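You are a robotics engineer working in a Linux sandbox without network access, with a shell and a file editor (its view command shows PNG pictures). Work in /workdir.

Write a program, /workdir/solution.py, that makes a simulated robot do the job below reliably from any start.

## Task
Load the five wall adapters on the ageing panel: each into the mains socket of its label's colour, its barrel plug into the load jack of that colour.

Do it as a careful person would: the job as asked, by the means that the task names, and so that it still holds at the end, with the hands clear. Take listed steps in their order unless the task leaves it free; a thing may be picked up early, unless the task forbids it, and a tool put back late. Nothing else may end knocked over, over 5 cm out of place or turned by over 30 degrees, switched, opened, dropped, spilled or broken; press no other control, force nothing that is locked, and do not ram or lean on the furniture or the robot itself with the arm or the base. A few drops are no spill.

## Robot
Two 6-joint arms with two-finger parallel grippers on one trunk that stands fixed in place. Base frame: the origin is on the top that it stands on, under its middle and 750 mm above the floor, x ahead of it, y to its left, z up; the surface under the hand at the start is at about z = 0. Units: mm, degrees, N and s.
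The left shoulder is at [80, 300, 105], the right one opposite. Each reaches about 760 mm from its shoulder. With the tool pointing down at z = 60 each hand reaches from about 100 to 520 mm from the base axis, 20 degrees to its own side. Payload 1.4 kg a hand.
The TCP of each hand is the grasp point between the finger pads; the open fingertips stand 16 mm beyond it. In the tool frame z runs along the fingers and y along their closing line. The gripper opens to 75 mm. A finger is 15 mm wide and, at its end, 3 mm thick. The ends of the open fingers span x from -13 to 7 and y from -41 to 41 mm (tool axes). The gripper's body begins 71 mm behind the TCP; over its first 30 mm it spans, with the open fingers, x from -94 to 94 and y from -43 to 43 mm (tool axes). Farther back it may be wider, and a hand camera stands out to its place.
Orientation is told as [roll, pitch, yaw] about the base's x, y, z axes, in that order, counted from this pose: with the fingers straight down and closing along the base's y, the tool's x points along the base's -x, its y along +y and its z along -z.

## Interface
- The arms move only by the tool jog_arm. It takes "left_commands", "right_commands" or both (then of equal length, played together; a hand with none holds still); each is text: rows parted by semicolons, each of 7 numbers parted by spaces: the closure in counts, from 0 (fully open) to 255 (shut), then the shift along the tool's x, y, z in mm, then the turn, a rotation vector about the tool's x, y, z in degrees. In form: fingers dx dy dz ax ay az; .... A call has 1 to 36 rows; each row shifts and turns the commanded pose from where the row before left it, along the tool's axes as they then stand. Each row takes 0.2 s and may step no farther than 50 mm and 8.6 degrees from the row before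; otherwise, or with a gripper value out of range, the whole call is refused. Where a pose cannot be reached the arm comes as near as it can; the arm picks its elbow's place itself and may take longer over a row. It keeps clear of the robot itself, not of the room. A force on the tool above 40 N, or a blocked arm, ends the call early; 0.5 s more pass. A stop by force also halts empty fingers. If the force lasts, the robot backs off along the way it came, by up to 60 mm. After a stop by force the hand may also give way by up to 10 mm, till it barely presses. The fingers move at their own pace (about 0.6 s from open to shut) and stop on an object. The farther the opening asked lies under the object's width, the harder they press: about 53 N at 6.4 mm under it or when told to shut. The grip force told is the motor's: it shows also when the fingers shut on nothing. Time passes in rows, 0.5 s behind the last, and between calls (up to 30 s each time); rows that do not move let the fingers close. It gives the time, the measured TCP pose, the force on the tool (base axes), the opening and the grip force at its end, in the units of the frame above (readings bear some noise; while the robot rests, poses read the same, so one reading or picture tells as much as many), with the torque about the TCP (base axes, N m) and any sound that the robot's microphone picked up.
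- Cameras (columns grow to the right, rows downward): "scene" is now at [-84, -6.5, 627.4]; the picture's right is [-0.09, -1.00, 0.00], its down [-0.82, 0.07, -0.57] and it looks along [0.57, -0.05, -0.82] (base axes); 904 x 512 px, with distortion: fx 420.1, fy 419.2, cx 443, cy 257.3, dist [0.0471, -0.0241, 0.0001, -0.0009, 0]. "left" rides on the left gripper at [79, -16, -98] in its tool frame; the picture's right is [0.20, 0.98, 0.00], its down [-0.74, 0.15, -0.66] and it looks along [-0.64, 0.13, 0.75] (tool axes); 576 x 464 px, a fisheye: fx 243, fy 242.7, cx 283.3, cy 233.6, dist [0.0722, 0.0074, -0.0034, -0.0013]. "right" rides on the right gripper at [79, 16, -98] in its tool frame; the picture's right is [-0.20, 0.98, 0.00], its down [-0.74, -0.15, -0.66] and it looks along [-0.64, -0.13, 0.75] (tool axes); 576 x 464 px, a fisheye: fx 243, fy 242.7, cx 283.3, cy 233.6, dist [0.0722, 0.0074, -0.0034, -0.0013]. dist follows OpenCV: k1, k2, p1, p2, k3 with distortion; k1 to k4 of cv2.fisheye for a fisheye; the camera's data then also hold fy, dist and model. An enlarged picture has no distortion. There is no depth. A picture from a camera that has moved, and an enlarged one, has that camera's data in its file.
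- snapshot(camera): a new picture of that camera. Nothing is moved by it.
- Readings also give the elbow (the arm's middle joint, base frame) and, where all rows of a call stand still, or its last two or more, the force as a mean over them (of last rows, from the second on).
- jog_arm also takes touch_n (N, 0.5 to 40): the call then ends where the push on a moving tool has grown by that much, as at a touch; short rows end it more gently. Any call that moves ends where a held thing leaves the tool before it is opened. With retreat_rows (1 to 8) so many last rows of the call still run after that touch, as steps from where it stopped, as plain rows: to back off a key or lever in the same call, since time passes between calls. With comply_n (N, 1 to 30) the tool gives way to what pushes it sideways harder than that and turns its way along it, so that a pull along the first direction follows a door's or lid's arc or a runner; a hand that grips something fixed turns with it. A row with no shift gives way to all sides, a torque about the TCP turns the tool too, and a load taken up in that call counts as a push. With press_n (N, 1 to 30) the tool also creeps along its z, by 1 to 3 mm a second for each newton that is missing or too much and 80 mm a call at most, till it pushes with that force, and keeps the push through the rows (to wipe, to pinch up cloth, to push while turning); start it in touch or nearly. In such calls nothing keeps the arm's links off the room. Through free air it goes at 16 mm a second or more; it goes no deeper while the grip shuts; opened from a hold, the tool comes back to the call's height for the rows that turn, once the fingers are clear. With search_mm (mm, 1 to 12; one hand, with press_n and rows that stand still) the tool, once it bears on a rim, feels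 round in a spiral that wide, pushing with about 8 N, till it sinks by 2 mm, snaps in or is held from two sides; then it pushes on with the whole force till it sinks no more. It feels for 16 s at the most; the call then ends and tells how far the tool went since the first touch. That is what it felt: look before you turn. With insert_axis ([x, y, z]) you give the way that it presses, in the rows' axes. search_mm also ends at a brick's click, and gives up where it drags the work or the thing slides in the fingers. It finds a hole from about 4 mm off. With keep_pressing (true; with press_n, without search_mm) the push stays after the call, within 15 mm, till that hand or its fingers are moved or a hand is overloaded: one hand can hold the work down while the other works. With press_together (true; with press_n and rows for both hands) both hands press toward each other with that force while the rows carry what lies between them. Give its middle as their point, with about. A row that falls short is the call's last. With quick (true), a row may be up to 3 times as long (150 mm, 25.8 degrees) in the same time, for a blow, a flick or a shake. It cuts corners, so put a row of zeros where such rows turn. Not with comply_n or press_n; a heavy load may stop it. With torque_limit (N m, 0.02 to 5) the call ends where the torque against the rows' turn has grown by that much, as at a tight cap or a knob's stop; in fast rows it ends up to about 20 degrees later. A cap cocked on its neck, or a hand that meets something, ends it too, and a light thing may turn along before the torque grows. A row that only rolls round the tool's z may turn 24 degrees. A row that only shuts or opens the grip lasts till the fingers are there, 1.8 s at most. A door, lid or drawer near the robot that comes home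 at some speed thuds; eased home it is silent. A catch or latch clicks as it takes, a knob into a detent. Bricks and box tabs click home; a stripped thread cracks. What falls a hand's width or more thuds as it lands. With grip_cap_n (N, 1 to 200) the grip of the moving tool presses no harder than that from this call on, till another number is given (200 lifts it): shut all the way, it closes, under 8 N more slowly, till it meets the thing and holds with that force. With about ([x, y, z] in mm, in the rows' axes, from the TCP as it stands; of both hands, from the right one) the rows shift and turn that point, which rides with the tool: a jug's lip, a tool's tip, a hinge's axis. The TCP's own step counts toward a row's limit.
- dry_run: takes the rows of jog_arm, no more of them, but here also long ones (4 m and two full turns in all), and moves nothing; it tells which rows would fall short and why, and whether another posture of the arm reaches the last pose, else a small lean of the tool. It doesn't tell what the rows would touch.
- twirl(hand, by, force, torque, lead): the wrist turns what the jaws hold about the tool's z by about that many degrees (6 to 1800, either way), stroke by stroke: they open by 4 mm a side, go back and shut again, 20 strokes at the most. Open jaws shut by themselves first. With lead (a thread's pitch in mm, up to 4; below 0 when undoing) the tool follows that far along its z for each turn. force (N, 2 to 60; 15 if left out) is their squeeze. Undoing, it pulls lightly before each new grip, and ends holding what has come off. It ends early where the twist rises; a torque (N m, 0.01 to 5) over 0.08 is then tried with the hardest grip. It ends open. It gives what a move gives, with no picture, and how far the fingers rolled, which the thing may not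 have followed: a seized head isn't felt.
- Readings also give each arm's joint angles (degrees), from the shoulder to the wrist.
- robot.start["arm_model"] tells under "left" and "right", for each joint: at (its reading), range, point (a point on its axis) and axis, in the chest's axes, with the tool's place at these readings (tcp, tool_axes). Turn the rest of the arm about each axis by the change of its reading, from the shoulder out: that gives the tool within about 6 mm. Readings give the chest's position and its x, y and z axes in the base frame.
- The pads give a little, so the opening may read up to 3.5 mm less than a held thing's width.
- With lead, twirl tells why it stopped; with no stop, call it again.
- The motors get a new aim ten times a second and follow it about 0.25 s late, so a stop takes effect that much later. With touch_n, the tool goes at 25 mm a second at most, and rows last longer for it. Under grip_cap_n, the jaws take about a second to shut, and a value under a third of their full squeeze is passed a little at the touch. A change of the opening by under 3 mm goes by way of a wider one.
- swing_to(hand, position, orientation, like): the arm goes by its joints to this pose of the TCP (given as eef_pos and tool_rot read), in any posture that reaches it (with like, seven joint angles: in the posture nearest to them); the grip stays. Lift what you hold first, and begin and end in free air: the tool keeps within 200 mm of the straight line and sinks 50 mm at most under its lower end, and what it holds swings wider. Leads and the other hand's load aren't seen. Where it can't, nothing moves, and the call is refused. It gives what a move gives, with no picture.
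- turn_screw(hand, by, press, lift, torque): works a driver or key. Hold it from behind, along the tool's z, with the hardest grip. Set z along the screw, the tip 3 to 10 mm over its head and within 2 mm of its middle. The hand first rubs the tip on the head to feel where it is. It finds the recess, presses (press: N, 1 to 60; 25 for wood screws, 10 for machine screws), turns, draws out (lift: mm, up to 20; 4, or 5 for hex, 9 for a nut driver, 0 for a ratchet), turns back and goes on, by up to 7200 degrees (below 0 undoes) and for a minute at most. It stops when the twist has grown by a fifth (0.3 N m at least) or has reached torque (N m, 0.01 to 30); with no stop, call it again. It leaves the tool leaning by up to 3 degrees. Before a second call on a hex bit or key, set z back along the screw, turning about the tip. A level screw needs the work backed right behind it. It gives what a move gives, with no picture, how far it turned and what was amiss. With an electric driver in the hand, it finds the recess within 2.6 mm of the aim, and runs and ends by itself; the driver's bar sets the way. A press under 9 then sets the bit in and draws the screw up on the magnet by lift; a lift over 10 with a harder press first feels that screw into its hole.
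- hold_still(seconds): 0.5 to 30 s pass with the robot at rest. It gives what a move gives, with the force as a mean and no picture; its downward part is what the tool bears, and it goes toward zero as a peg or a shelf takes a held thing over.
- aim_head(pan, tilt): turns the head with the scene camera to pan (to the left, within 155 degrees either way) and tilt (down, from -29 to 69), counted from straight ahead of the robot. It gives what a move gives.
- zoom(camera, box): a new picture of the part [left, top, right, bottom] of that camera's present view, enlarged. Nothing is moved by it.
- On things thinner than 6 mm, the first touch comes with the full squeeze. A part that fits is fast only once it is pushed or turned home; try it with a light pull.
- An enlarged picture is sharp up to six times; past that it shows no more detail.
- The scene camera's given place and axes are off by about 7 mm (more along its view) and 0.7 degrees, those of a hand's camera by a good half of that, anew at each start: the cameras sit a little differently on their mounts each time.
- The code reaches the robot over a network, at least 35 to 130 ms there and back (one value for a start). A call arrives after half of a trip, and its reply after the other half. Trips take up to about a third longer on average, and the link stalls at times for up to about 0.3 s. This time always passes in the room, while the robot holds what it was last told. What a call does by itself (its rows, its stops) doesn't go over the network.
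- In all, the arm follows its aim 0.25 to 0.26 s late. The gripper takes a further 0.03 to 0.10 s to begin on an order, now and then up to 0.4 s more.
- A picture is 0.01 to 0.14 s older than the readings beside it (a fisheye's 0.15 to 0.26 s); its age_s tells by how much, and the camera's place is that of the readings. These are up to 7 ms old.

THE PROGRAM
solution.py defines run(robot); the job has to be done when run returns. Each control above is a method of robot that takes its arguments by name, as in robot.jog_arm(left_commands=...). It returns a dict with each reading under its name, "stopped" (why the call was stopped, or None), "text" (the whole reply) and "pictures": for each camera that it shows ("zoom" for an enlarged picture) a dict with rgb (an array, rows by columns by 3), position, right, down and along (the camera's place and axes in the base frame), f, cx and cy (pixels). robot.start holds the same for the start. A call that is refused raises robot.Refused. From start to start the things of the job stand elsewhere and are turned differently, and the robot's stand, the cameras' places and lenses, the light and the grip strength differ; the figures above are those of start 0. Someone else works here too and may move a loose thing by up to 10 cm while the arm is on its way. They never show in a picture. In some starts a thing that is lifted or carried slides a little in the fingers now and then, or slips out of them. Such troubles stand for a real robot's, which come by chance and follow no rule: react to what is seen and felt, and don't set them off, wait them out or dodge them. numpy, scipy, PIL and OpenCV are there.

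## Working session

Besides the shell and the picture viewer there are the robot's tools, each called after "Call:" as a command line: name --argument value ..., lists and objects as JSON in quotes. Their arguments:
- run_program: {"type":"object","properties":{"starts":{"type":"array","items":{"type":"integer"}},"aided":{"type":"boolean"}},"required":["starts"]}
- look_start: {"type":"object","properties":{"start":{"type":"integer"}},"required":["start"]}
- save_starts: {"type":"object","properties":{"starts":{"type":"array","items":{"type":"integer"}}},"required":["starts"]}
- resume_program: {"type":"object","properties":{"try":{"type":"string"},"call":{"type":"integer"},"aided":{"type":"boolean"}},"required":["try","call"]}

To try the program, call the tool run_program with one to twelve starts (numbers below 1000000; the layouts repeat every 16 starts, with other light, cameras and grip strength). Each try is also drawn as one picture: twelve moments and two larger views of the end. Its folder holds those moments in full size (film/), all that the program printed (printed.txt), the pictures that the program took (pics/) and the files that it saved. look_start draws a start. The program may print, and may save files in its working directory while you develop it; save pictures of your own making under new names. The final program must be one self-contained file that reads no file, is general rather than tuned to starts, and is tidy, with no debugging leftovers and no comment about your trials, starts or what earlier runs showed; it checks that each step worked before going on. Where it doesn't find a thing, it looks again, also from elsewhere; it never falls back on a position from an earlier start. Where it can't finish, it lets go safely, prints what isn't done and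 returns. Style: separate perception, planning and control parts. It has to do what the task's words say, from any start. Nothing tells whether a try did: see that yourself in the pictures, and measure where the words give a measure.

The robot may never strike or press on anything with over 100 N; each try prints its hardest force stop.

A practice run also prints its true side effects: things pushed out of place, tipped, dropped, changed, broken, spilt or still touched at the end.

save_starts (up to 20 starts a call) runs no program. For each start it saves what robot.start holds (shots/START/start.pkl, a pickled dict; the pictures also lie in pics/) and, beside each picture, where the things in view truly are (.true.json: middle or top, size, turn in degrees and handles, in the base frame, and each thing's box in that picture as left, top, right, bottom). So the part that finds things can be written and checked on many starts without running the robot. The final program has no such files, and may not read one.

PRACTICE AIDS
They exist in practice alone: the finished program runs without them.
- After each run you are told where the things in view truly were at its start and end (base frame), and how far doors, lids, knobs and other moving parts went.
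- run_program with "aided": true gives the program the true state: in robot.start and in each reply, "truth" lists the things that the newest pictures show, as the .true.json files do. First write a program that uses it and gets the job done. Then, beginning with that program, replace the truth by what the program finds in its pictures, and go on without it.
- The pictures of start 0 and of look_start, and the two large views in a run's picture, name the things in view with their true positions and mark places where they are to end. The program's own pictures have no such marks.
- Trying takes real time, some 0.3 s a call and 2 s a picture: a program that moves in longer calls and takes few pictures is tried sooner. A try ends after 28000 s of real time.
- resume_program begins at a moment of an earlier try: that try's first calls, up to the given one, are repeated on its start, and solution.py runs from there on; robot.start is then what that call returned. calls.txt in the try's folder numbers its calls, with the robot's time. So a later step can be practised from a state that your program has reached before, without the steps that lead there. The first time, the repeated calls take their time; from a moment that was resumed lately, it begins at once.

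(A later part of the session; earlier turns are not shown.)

View /workdir/work/m0.png

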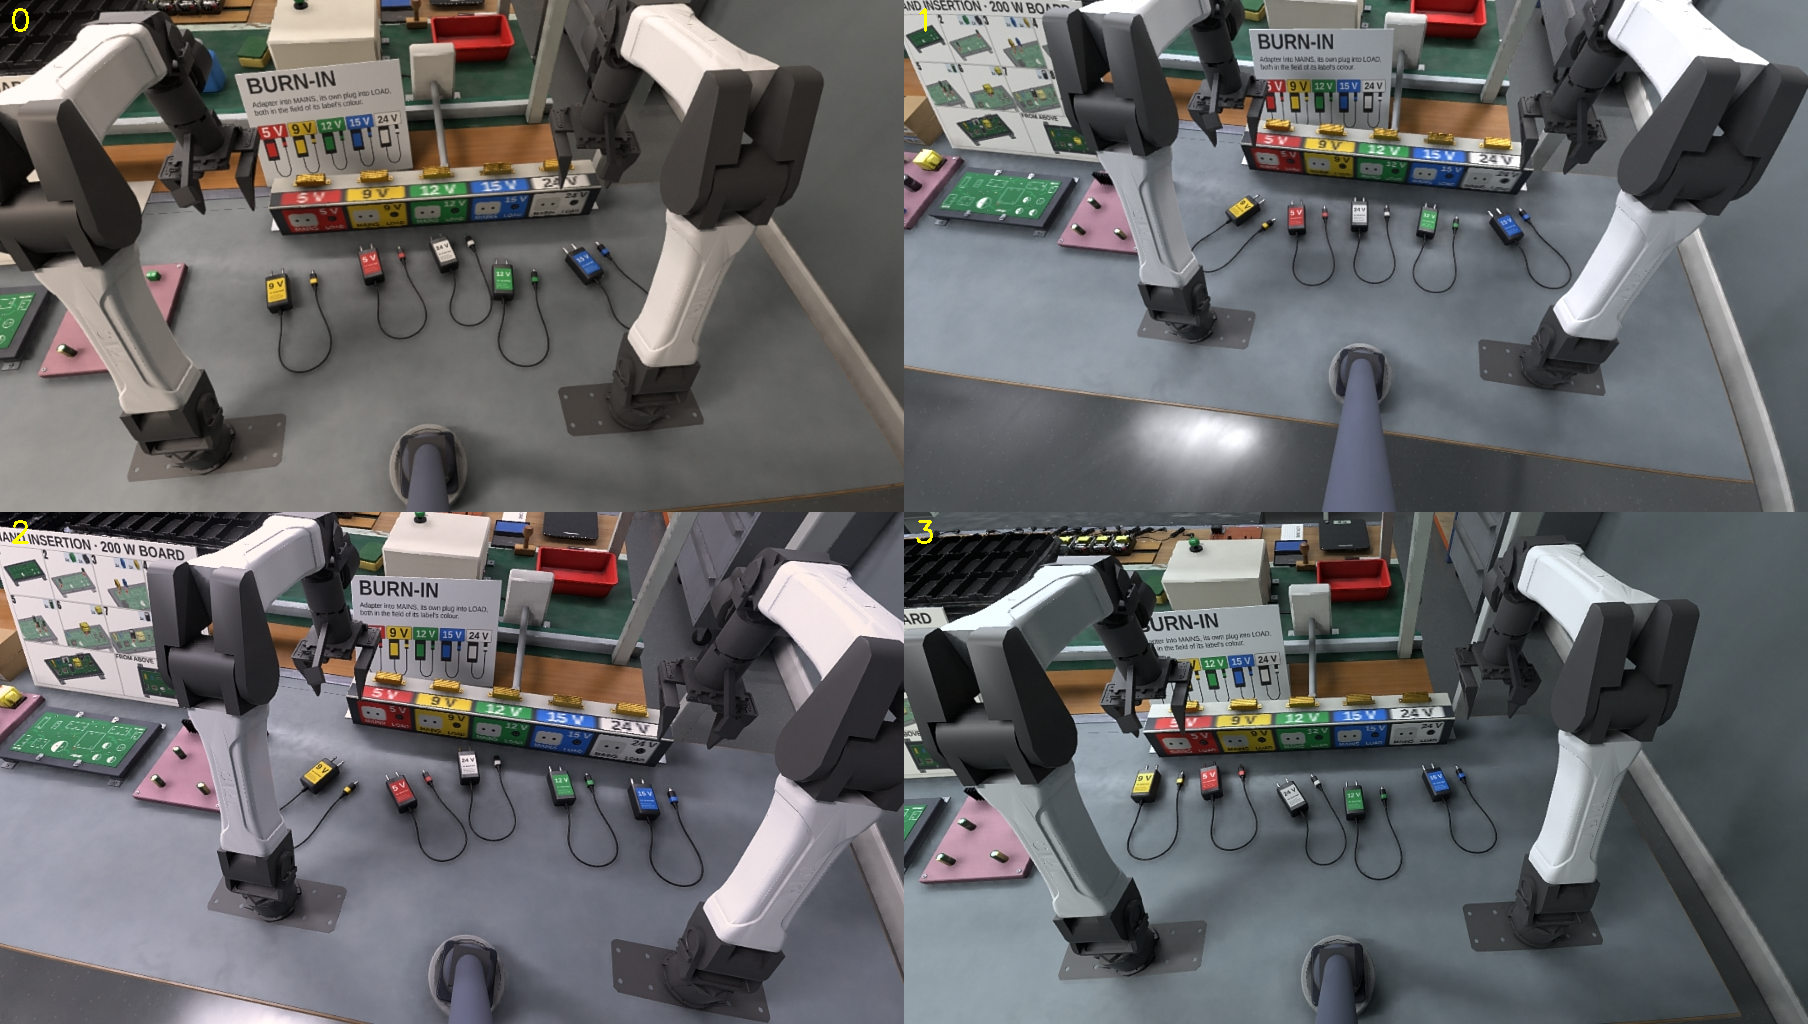

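View /workdir/work/m1.png

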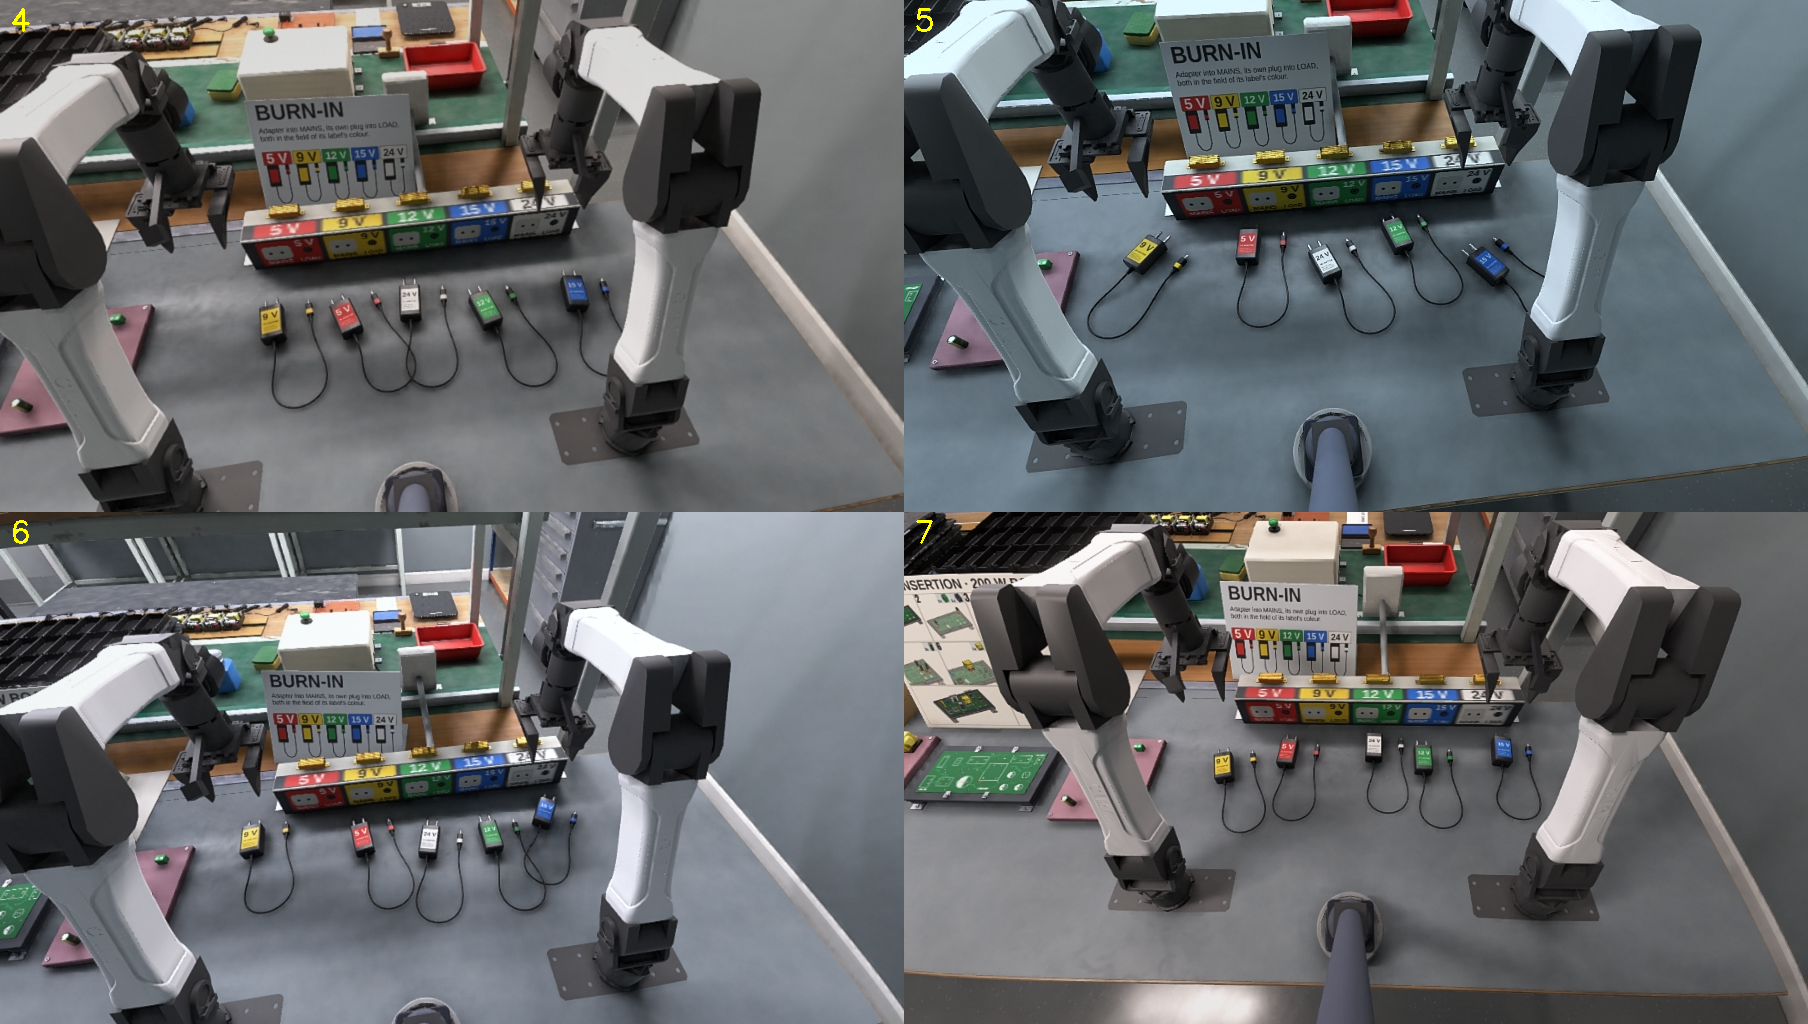

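View /workdir/work/m2.png

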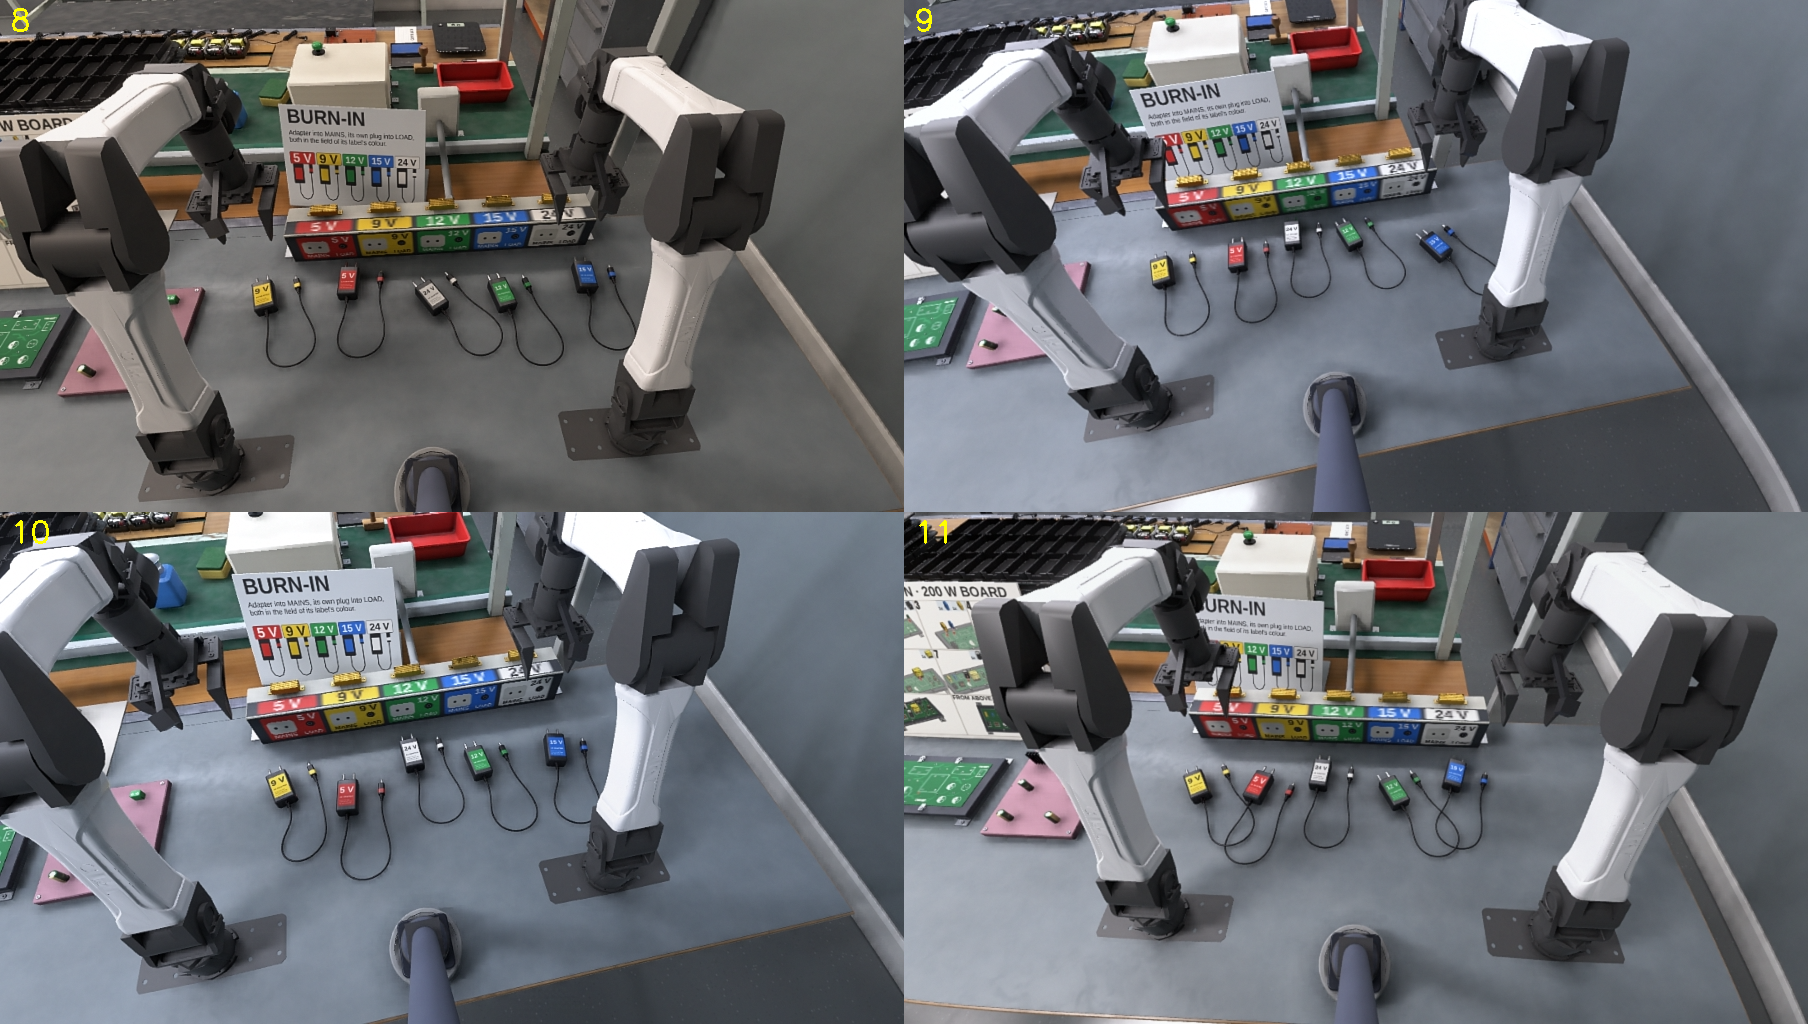

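View /workdir/work/m3.png

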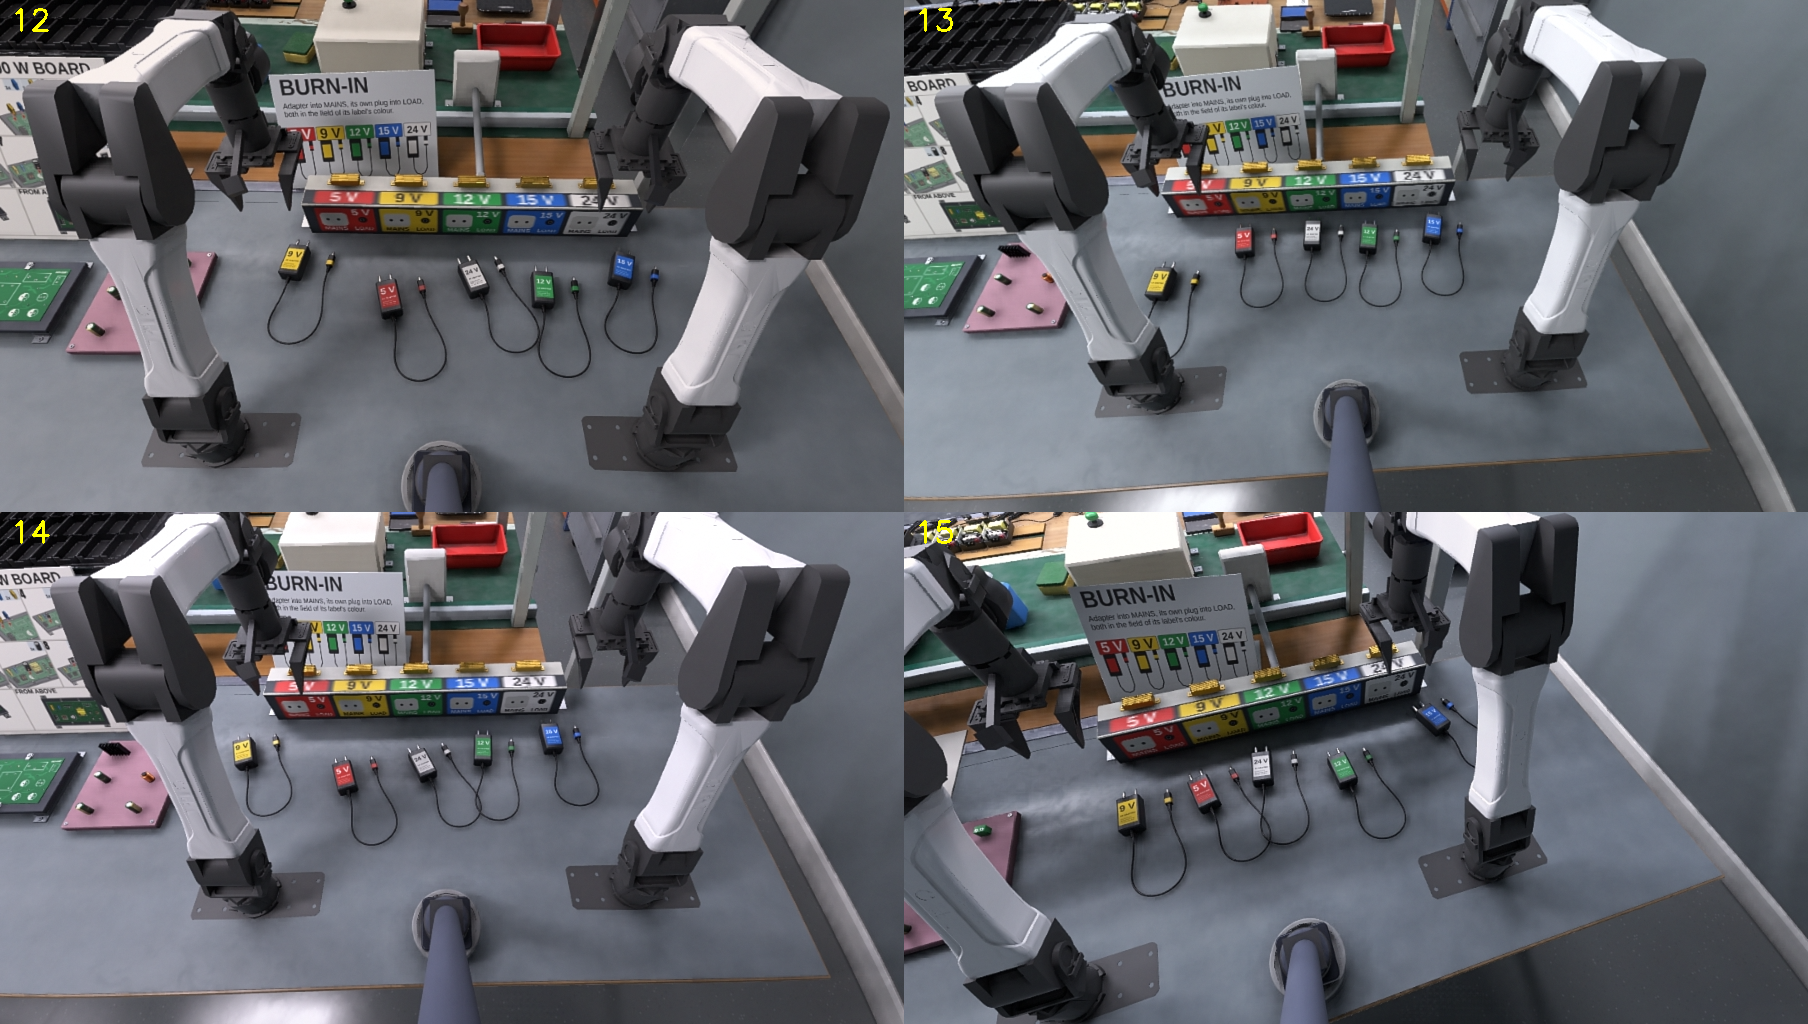

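```bash
cd /workdir; python3 -c "
import json
names=set()
for s in range(16):
    t=json.load(open(f'shots/{s}/pics/000_scene.true.json'))['things']
    for c in ['left','right']: t+=json.load(open(f'shots/{s}/pics/000_{c}.true.json'))['things']
    d={x['name']:x for x in t}
    print(s,' | '.join(f\"{c[0]} {d[c+'-label wall adapter']['centre'][0]:.0f} {d[c+'-label wall adapter']['centre'][1]:.0f} {d[c+'-label wall adapter']['yaw']+90:.0f}\" for c in ['yellow','red','white','green','blue'] if c+'-label wall adapter' in d))
    for n,x in d.items():
        if 'adapter' not in n and 'barrel' not in n and 'terminal' not in n: print('      ',n,x['centre'],x.get('size'),x.get('yaw'))
"
```

```text
0 y 295 235 11 | r 335 80 12 | w 350 -51 15 | g 282 -148 -7 | b 303 -297 22
1 y 307 275 -38 | r 300 163 12 | w 323 35 6 | g 324 -106 -7 | b 329 -261 29
2 y 284 310 -27 | r 274 159 37 | w 353 49 16 | g 339 -122 15 | b 338 -264 9
3 y 350 349 0 | r 350 230 12 | w 304 74 29 | g 289 -41 3 | b 321 -202 11
       burn-in chart [619.0, 237.0, 94.0] [300.0, 148.0, 187.0] -86.0
4 y 302 204 9 | r 294 87 20 | w 309 -22 -4 | g 276 -144 14 | b 287 -304 -7
5 y 349 285 -36 | r 346 114 -5 | w 297 -13 20 | g 341 -145 14 | b 262 -284 32
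6 y 364 295 8 | r 336 88 11 | w 312 -41 -14 | g 306 -159 2 | b 345 -284 -32
7 y 302 263 14 | r 339 136 -4 | w 358 -44 -2 | g 328 -144 -2 | b 352 -309 -9
8 y 340 288 16 | r 360 136 -2 | w 315 -17 31 | g 311 -149 12 | b 340 -316 -5
9 y 317 303 11 | r 325 154 0 | w 358 36 -3 | g 334 -83 17 | b 272 -257 27
10 y 313 208 17 | r 272 93 -6 | w 339 -31 4 | g 298 -149 6 | b 297 -301 -13
11 y 298 316 31 | r 301 196 -16 | w 335 79 -6 | g 300 -63 27 | b 346 -186 -17
       burn-in chart [629.0, 241.0, 94.0] [300.0, 148.0, 187.0] -94.0
12 y 352 260 -7 | r 281 91 14 | w 322 -51 20 | g 302 -170 -4 | b 344 -314 -20
13 y 259 339 -6 | r 346 191 5 | w 355 51 -4 | g 340 -65 -9 | b 357 -201 -15
       burn-in chart [624.0, 211.0, 94.0] [300.0, 148.0, 187.0] -83.0
14 y 334 389 19 | r 274 187 18 | w 298 41 24 | g 330 -80 -4 | b 354 -218 2
       burn-in chart [622.0, 224.0, 94.0] [300.0, 148.0, 187.0] -93.0
15 y 307 226 2 | r 311 108 13 | w 332 2 -8 | g 286 -133 5 | b 345 -337 19
```

```bash
cd /workdir; cat > solution.py <<'EOF'
import numpy as np, pickle, time, os
def show(r):
    print({k:v for k,v in r.items() if k not in('pictures','arm_model','truth')})
    for c,p in r['pictures'].items():
        print(c,{a:(b if a!='rgb' else b.shape) for a,b in p.items()})
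def run(robot):
    print(os.getcwd())
    print([m for m in dir(robot) if not m.startswith('_')])
    print(robot.start.get('truth'))
    out=[]
    for cam,box in [('scene',[265,165,415,250]),('scene',[340,220,490,305]),('scene',[460,150,610,235]),('right',[240,130,400,260]),('right',[370,110,500,215]),('left',[140,0,270,105]),('left',[0,120,240,260])]:
        t=time.time()
        r=robot.zoom(camera=cam,box=box); show(r); out.append(r); print('dt',time.time()-t)
    t=time.time()
    r=robot.jog_arm(left_commands='0 20 -20 0 0 0 0;0 20 -20 0 0 0 0;0 20 -20 0 0 0 0;0 20 -20 0 0 0 0'); show(r); out.append(r);print('dt',time.time()-t)
    t=time.time()
    r=robot.hold_still(seconds=1); show(r); out.append(r);print('dt',time.time()-t)
    t=time.time()
    r=robot.snapshot(camera='left'); show(r); out.append(r);print('dt',time.time()-t)
    print(r.get('truth'))
    r=robot.dry_run(left_commands='0 0 -400 0 0 0 0;0 0 -400 0 0 0 0'); show(r)
    pickle.dump(out,open('explore.pkl','wb'))
EOF
```

```text
(no output)
```

Call:
run_program --starts '[0]' --aided true

```text
start 0: the program ran to its end; ended at 4 s after 11 calls; force stops 0; side effects: none; picture: runs/002_start0/film.png
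truly, at the start (base frame, mm): red-label adapter lead middle [250.0, 28.0, 4.0]; red-label wall adapter middle [335.0, 80.0, 13.0], turned -78.0 degrees; red-ring barrel plug middle [357.0, 25.0, 6.0], turned -78.0 degrees; yellow-label adapter lead middle [209.0, 183.0, 4.0]; yellow-label wall adapter middle [295.0, 235.0, 13.0], turned -79.0 degrees; yellow-ring barrel plug middle [316.0, 180.0, 6.0], turned -79.0 degrees; green-label adapter lead middle [185.0, -170.0, 4.0]; green-label wall adapter middle [282.0, -148.0, 13.0], turned -97.0 degrees; green-ring barrel plug middle [285.0, -207.0, 6.0], turned -97.0 degrees; blue-label adapter lead middle [228.0, -363.0, 4.0]; blue-label wall adapter middle [303.0, -297.0, 13.0], turned -68.0 degrees; blue-ring barrel plug middle [334.0, -347.0, 6.0], turned -68.0 degrees; white-label adapter lead middle [265.0, -93.0, 3.0]; white-label wall adapter middle [350.0, -51.0, 13.0], turned -75.0 degrees; white-ring barrel plug middle [375.0, -104.0, 6.0], turned -75.0 degrees; green terminal block middle [339.0, 443.0, 19.0], turned 0.0 degrees
truly, at the end (base frame, mm): red-label adapter lead middle [250.0, 28.0, 4.0]; red-label wall adapter middle [335.0, 80.0, 13.0], turned -78.0 degrees; red-ring barrel plug middle [357.0, 25.0, 6.0], turned -78.0 degrees; yellow-label adapter lead middle [209.0, 183.0, 4.0]; yellow-label wall adapter middle [295.0, 235.0, 13.0], turned -79.0 degrees; yellow-ring barrel plug middle [316.0, 180.0, 6.0], turned -79.0 degrees; green-label adapter lead middle [185.0, -170.0, 4.0]; green-label wall adapter middle [282.0, -148.0, 13.0], turned -97.0 degrees; green-ring barrel plug middle [285.0, -207.0, 6.0], turned -97.0 degrees; blue-label adapter lead middle [228.0, -363.0,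 4.0]; blue-label wall adapter middle [303.0, -297.0, 13.0], turned -68.0 degrees; blue-ring barrel plug middle [334.0, -347.0, 6.0], turned -68.0 degrees; white-label adapter lead middle [265.0, -93.0, 3.0]; white-label wall adapter middle [350.0, -51.0, 13.0], turned -75.0 degrees; white-ring barrel plug middle [375.0, -104.0, 6.0], turned -75.0 degrees; green terminal block middle [339.0, 443.0, 19.0], turned 0.0 degrees
: 90, 'foot_top_z': [0.0, 11.0]}, {'name': 'yellow-label adapter lead', 'centre': [209.0, 183.0, 4.0], 'corners': [[158.0, 204.0, 2.0], [176.0, 148.0, 2.0], [299.0, 176.0, 6.0], [250.0, 226.0, 13.0]], 'top_z': 13.0}, {'name': 'yellow-label wall adapter', 'centre': [295.0, 235.0, 13.0], 'size': [36.0, 26.0, 93.0], 'yaw': -79.0, 'tilt': 90, 'foot_top_z': [0.0, 26.0]}, {'name': 'yellow-ring barrel plug', 'centre': [316.0, 180.0, 6.0], 'size': [11.0, 11.0, 45.0], 'yaw': -79.0, 'tilt': 90, 'foot_top_z': [0.0, 11.0]}, {'name': 'green-label adapter lead', 'centre': [185.0, -170.0, 4.0], 'corners': [[143.0, -134.0, 2.0], [142.0, -192.0, 2.0], [268.0, -205.0, 6.0], [237.0, -143.0, 13.0]], 'top_z': 13.0}, {'name': 'green-label wall adapter', 'centre': [282.0, -148.0, 13.0], 'size': [36.0, 26.0, 93.0], 'yaw': -97.0, 'tilt': 90, 'foot_top_z': [0.0, 26.0]}, {'name': 'green-ring barrel plug', 'centre': [285.0, -207.0, 6.0], 'size': [11.0, 11.0, 45.0], 'yaw': -97.0, 'tilt': 90, 'foot_top_z': [0.0, 11.0]}, {'name': 'blue-label adapter lead', 'centre': [228.0, -363.0, 4.0], 'corners': [[174.0, -351.0, 2.0], [201.0, -403.0, 2.0], [317.0, -354.0, 6.0], [261.0, -314.0, 13.0]], 'top_z': 13.0}, {'name': 'blue-label wall adapter', 'centre': [303.0, -297.0, 13.0], 'size': [36.0, 26.0, 93.0], 'yaw': -68.0, 'tilt': 90, 'foot_top_z': [0.0, 26.0]}, {'name': 'blue-ring barrel plug',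 'centre': [334.0, -347.0, 6.0], 'size': [11.0, 11.0, 45.0], 'yaw': -68.0, 'tilt': 90, 'foot_top_z': [0.0, 11.0]}, {'name': 'white-label adapter lead', 'centre': [265.0, -93.0, 3.0], 'corners': [[214.0, -106.0, 2.0], [357.0, -109.0, 6.0], [357.0, -109.0, 6.0], [220.0, -58.0, 2.0]], 'top_z': 13.0}, {'name': 'white-label wall adapter', 'centre': [350.0, -51.0, 13.0], 'size': [36.0, 26.0, 93.0], 'yaw': -75.0, 'tilt': 90, 'foot_top_z': [0.0, 26.0]}, {'name': 'white-ring barrel plug', 'centre': [375.0, -104.0, 6.0], 'size': [11.0, 11.0, 45.0], 'yaw': -75.0, 'tilt': 90, 'foot_top_z': [0.0, 11.0]}, {'name': 'green terminal block', 'centre': [339.0, 443.0, 19.0], 'size': [12.0, 16.0, 20.0], 'yaw': 0.0, 'tilt': 0, 'foot_top_z': [10.0, 29.0]}]
{'stopped': None, 'text': 'left hand would fall short: row 1, 2 (row 1: joint 4 at its end (1 is at the shoulder); short by 186.0 mm and 0.0 degrees; no clear posture reaches the last pose from here)', 'left hand would fall short': 'row 1, 2 (row 1: joint 4 at its end (1 is at the shoulder); short by 186.0 mm and 0.0 degrees; no clear posture reaches the last pose from here)'}
```

```bash
cd /workdir; ls -R runs/002_start0; cat runs/002_start0/calls.txt; cut -c1-1500 runs/002_start0/printed.txt | grep -v "^\[{'name"
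```

```text
runs/002_start0:
calls.txt
explore.pkl
film
film.png
pics
printed.txt
solution.py

runs/002_start0/film:
00_0s.png
01_0s.png
02_0s.png
03_0s.png
04_0s.png
05_0s.png
06_4s.png
07_4s.png
08_4s.png
09_4s.png
10_4s.png
11_4s.png

runs/002_start0/pics:
000_left.json
000_left.png
000_right.json
000_right.png
000_scene.json
000_scene.png
001_zoom.json
001_zoom.png
002_zoom.json
002_zoom.png
003_zoom.json
003_zoom.png
004_zoom.json
004_zoom.png
005_zoom.json
005_zoom.png
006_zoom.json
006_zoom.png
007_zoom.json
007_zoom.png
010_left.json
010_left.png
1 0.1 s zoom
2 0.2 s zoom
3 0.4 s zoom
4 0.5 s zoom
5 0.6 s zoom
6 0.8 s zoom
7 0.9 s zoom
8 2.3 s jog_arm
9 3.9 s hold_still
10 4.0 s snapshot
11 4.1 s dry_run
/workdir/runs/002_start0
['Refused', 'start']
{'stopped': None, 'text': '6.04 times; it has an f, cx and cy of its own', '6.04 times; it has an f, cx and cy of its own': ''}
zoom {'position': array([-84. ,  -6.5, 627.4]), 'right': array([-0.0859, -0.9963,  0.    ]), 'down': array([-0.8203,  0.0707, -0.5675]), 'along': array([ 0.5654, -0.0487, -0.8234]), 'f': 2536.0, 'cx': 1068.8, 'cy': 556.9, 'age_s': 0.03, 'rgb': (513, 904, 3)}
dt 0.8474142551422119
{'stopped': None, 'text': '6.03 times; it has an f, cx and cy of its own', '6.03 times; it has an f, cx and cy of its own': ''}
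zoom {'position': array([-84. ,  -6.5, 627.4]), 'right': array([-0.0859, -0.9963,  0.    ]), 'down': array([-0.8203,  0.0707, -0.5675]), 'along': array([ 0.5654, -0.0487, -0.8234]), 'f': 2531.2, 'cx': 619.5, 'cy': 225.1, 'age_s': 0.046, 'rgb': (513, 904, 3)}
dt 0.7104825973510742
{'stopped': None, 'text': '6.03 times; it has an f, cx and cy of its own', '6.03 times; it has an f, cx and cy of its own': ''}
zoom {'position': array([-84. ,  -6.5, 627.4]), 'right': array([-0.0859, -0.9963,  0.    ]), 'down': array([-0.8203,  0.0707, -0.5675]), 'along': array([ 0.5654, -0.0487, -0.8234]), 'f': 2533.6, 'cx': -99.9, 'cy': 646.8, 'age_s': 0.052, 'rgb': (513, 904, 3)}
dt 0.6710402965545654
{'stopped': None, 'text': '3.26 times; it has an f, cx and cy of its own', '3.26 times; it has an f, cx and cy of its own': ''}
zoom {'position': array([ 317.2, -280.7,  229.5]), 'right': array([0.1848, 0.9828, 0.0068]), 'down': array([ 0.7518, -0.1458,  0.6431]), 'along': array([ 0.633 , -0.1138, -0.7658]), 'f': 791.8, 'cx': 149.4, 'cy': 431.4, 'age_s': 0.2, 'rgb': (576, 576, 3)}
dt 0.6169049739837646
{'stopped': None, 'text': '2.72 times; it has an f, cx and cy of its own', '2.72 times; it has an f, cx and cy of its own': ''}
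zoom {'position': array([ 317.2, -280.7,  229.5]), 'right': array([0.1848, 0.9828, 0.0068]), 'down': array([ 0.7518, -0.1458,  0.6431]), 'along': array([ 0.633 , -0.1138, -0.7658]), 'f': 660.9, 'cx': -244.6, 'cy': 548.2, 'age_s': 0.21, 'rgb': (576, 576, 3)}
dt 0.6209557056427002
{'stopped': None, 'text': '2.65 times; it has an f, cx and cy of its own', '2.65 times; it has an f, cx and cy of its own': ''}
zoom {'position': array([317.9, 279.9, 225.5]), 'right': array([-0.2019,  0.9794, -0.0029]), 'down': array([0.7457, 0.1556, 0.6479]), 'along': array([ 0.635 ,  0.1286, -0.7617]), 'f': 644.8, 'cx': 596.4, 'cy': 945.0, 'age_s': 0.25, 'rgb': (576, 576, 3)}
dt 0.6090693473815918
{'stopped': None, 'text': '1.02 times; it has an f, cx and cy of its own', '1.02 times; it has an f, cx and cy of its own': ''}
zoom {'position': array([317.9, 279.9, 225.5]), 'right': array([-0.2019,  0.9794, -0.0029]), 'down': array([0.7457, 0.1556, 0.6479]), 'along': array([ 0.635 ,  0.1286, -0.7617]), 'f': 248.5, 'cx': 532.8, 'cy': 532.8, 'age_s': 0.236, 'rgb': (576, 576, 3)}
dt 0.6877651214599609
{'stopped': None, 'text': "time: 2.3\nleft_eef_pos: [316.8, 216.0, 128.3]\nleft_tool_rot: [-0.5, 1.1, -0.1]\nleft_ft_force: [2.2, -0.2, 0.5]\nleft_moment: [-0.02, 0.01, -0.06]\nleft_width: 75.0\nleft_gripper_force: 0.0\nleft_joint angles: [15.2, 9.6, 0.0, 93.5, 77.8, 89.3, 15.1]\nleft_elbow: [121.0, 283.0, 364.1]\nright_eef_pos: [395.6, -295.6, 129.4]\nright_tool_rot: [0.5, 0.9, 1.1]\nright_ft_force: [1.4, -0.1, 0.1]\nright_moment: [0.03, 0.01, -0.02]\nright_width: 74.7\nright_gripper_force: 0.1\nright_joint angles: [0.5, 25.2, 0.0, 72.8, 82.9, 89.5, -0.5]\nright_elbow: [193.1, -301.6, 344.5]\nleft joints allow a turn about the tool's z of: [140.0, -100.0]\nchest position: [-0.1, 0.0, 105.0]\nchest axes: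 [[1.0, 0.0, 0.0], [0.0, 1.0, 0.0], [0.0, 0.0, 1.0]]\nhead pan, tilt: [-4.9, 55.4]", 'time': 2.3, 'left_eef_pos': [316.8, 216.0, 128.3], 'left_tool_rot': [-0.5, 1.1, -0.1], 'left_ft_force': [2.2, -0.2, 0.5], 'left_moment': [-0.02, 0.01, -0.06], 'left_width': 75.0, 'left_gripper_force': 0.0, 'left_joint angles': [15.2, 9.6, 0.0, 93.5, 77.8, 89.3, 15.1], 'left_elbow': [121.0, 283.0, 364.1], 'right_eef_pos': [395.6, -295.6, 129.4], 'right_tool_rot': [0.5, 0.9, 1.1], 'right_ft_force': [1.4, -0.1, 0.1], 'right_moment': [0.03, 0.01, -0.02], 'right_width': 74.7, 'right_gripper_force': 0.1, 'right_joint angles': [0.5, 25.2, 0.0, 72.8, 82.9, 89.5, -0.5], 'right_elbow': [193.1, -301.6, 344.5], "left joints allow a turn about the tool's z of": [140.0, -100.0], 'chest position': [-0.1, 0.
dt 0.672325611114502
{'stopped': None, 'text': 'time: 3.9\nleft_eef_pos: [316.6, 215.8, 128.3]\nleft_tool_rot: [-0.5, 1.2, 0.0]\nleft_ft_force: [3.2, 0.3, 1.5]\nleft_mean force: [2.38, 0.07, 1.21]\nleft_moment: [-0.02, 0.0, -0.06]\nleft_width: 75.0\nleft_gripper_force: 0.0\nleft_joint angles: [15.2, 9.6, 0.0, 93.5, 77.8, 89.2, 15.2]\nleft_elbow: [121.0, 283.0, 364.1]\nright_eef_pos: [395.6, -295.5, 129.4]\nright_tool_rot: [0.5, 0.9, 1.1]\nright_ft_force: [1.3, 0.2, 1.1]\nright_mean force: [0.03, 0.1, 0.11]\nright_moment: [0.03, -0.01, 0.02]\nright_width: 74.7\nright_gripper_force: 0.0\nright_joint angles: [0.6, 25.2, 0.0, 72.8, 82.9, 89.5, -0.5]\nright_elbow: [193.1, -301.6, 344.5]\nchest position: [-0.1, 0.0, 105.0]\nchest axes: [[1.0, 0.0, 0.0], [0.0, 1.0, 0.0], [0.0, 0.0, 1.0]]\nhead pan, tilt: [-4.9, 55.4]', 'time': 3.9, 'left_eef_pos': [316.6, 215.8, 128.3], 'left_tool_rot': [-0.5, 1.2, 0.0], 'left_ft_force': [3.2, 0.3, 1.5], 'left_mean force': [2.38, 0.07, 1.21], 'left_moment': [-0.02, 0.0, -0.06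], 'left_width': 75.0, 'left_gripper_force': 0.0, 'left_joint angles': [15.2, 9.6, 0.0, 93.5, 77.8, 89.2, 15.2], 'left_elbow': [121.0, 283.0, 364.1], 'right_eef_pos': [395.6, -295.5, 129.4], 'right_tool_rot': [0.5, 0.9, 1.1], 'right_ft_force': [1.3, 0.2, 1.1], 'right_mean force': [0.03, 0.1, 0.11], 'right_moment': [0.03, -0.01, 0.02], 'right_width': 74.7, 'right_gripper_force': 0.0, 'right_joint angles': [0.6, 25.2, 0.0, 72.8, 82.9, 89.5, -0.5], 'right_elbow': [193.1, -301.6, 344.5], 'chest position
dt 0.6080505847930908
{'stopped': None, 'text': 'taken', 'taken': ''}
left {'position': array([239.8, 200.7, 227.6]), 'right': array([-0.2024,  0.9793, -0.0032]), 'down': array([0.7518, 0.1575, 0.6404]), 'along': array([ 0.6275,  0.1272, -0.7681]), 'f': 243.0, 'cx': 283.3, 'cy': 233.6, 'fy': 242.7, 'dist': array([ 0.0722,  0.0074, -0.0034, -0.0013]), 'model': 'fisheye', 'age_s': 0.231, 'rgb': (464, 576, 3)}
dt 0.8124971389770508
{'stopped': None, 'text': 'left hand would fall short: row 1, 2 (row 1: joint 4 at its end (1 is at the shoulder); short by 186.0 mm and 0.0 degrees; no clear posture reaches the last pose from here)', 'left hand would fall short': 'row 1, 2 (row 1: joint 4 at its end (1 is at the shoulder); short by 186.0 mm and 0.0 degrees; no clear posture reaches the last pose from here)'}
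```

```bash
cd /workdir; cat > work/mont.py <<'EOF'
import sys, cv2, numpy as np
def mont(files,out,cols=2,h=None,labels=None):
    ims=[cv2.imread(f) if isinstance(f,str) else f for f in files]
    if h: ims=[cv2.resize(i,(int(i.shape[1]*h/i.shape[0]),h),interpolation=cv2.INTER_AREA) for i in ims]
    H=max(i.shape[0] for i in ims);W=max(i.shape[1] for i in ims)
    rows=(len(ims)+cols-1)//cols
    M=np.zeros((H*rows,W*cols,3),np.uint8)
    for k,i in enumerate(ims):
        i=i.copy()
        lab=labels[k] if labels else (files[k].split('/')[-1] if isinstance(files[k],str) else '')
        cv2.putText(i,lab,(4,14),0,0.45,(0,255,255),1)
        M[k//cols*H:k//cols*H+i.shape[0],k%cols*W:k%cols*W+i.shape[1]]=i
    cv2.imwrite(out,M)
if __name__=='__main__':
    mont(sys.argv[4:],sys.argv[1],int(sys.argv[2]),int(sys.argv[3]) or None)
EOF
P=runs/002_start0/pics; python3 work/mont.py work/a.png 2 0 $P/001_zoom.png $P/002_zoom.png;  python3 work/mont.py work/b.png 3 0 $P/004_zoom.png $P/005_zoom.png $P/006_zoom.png
```

```text
(no output)
```

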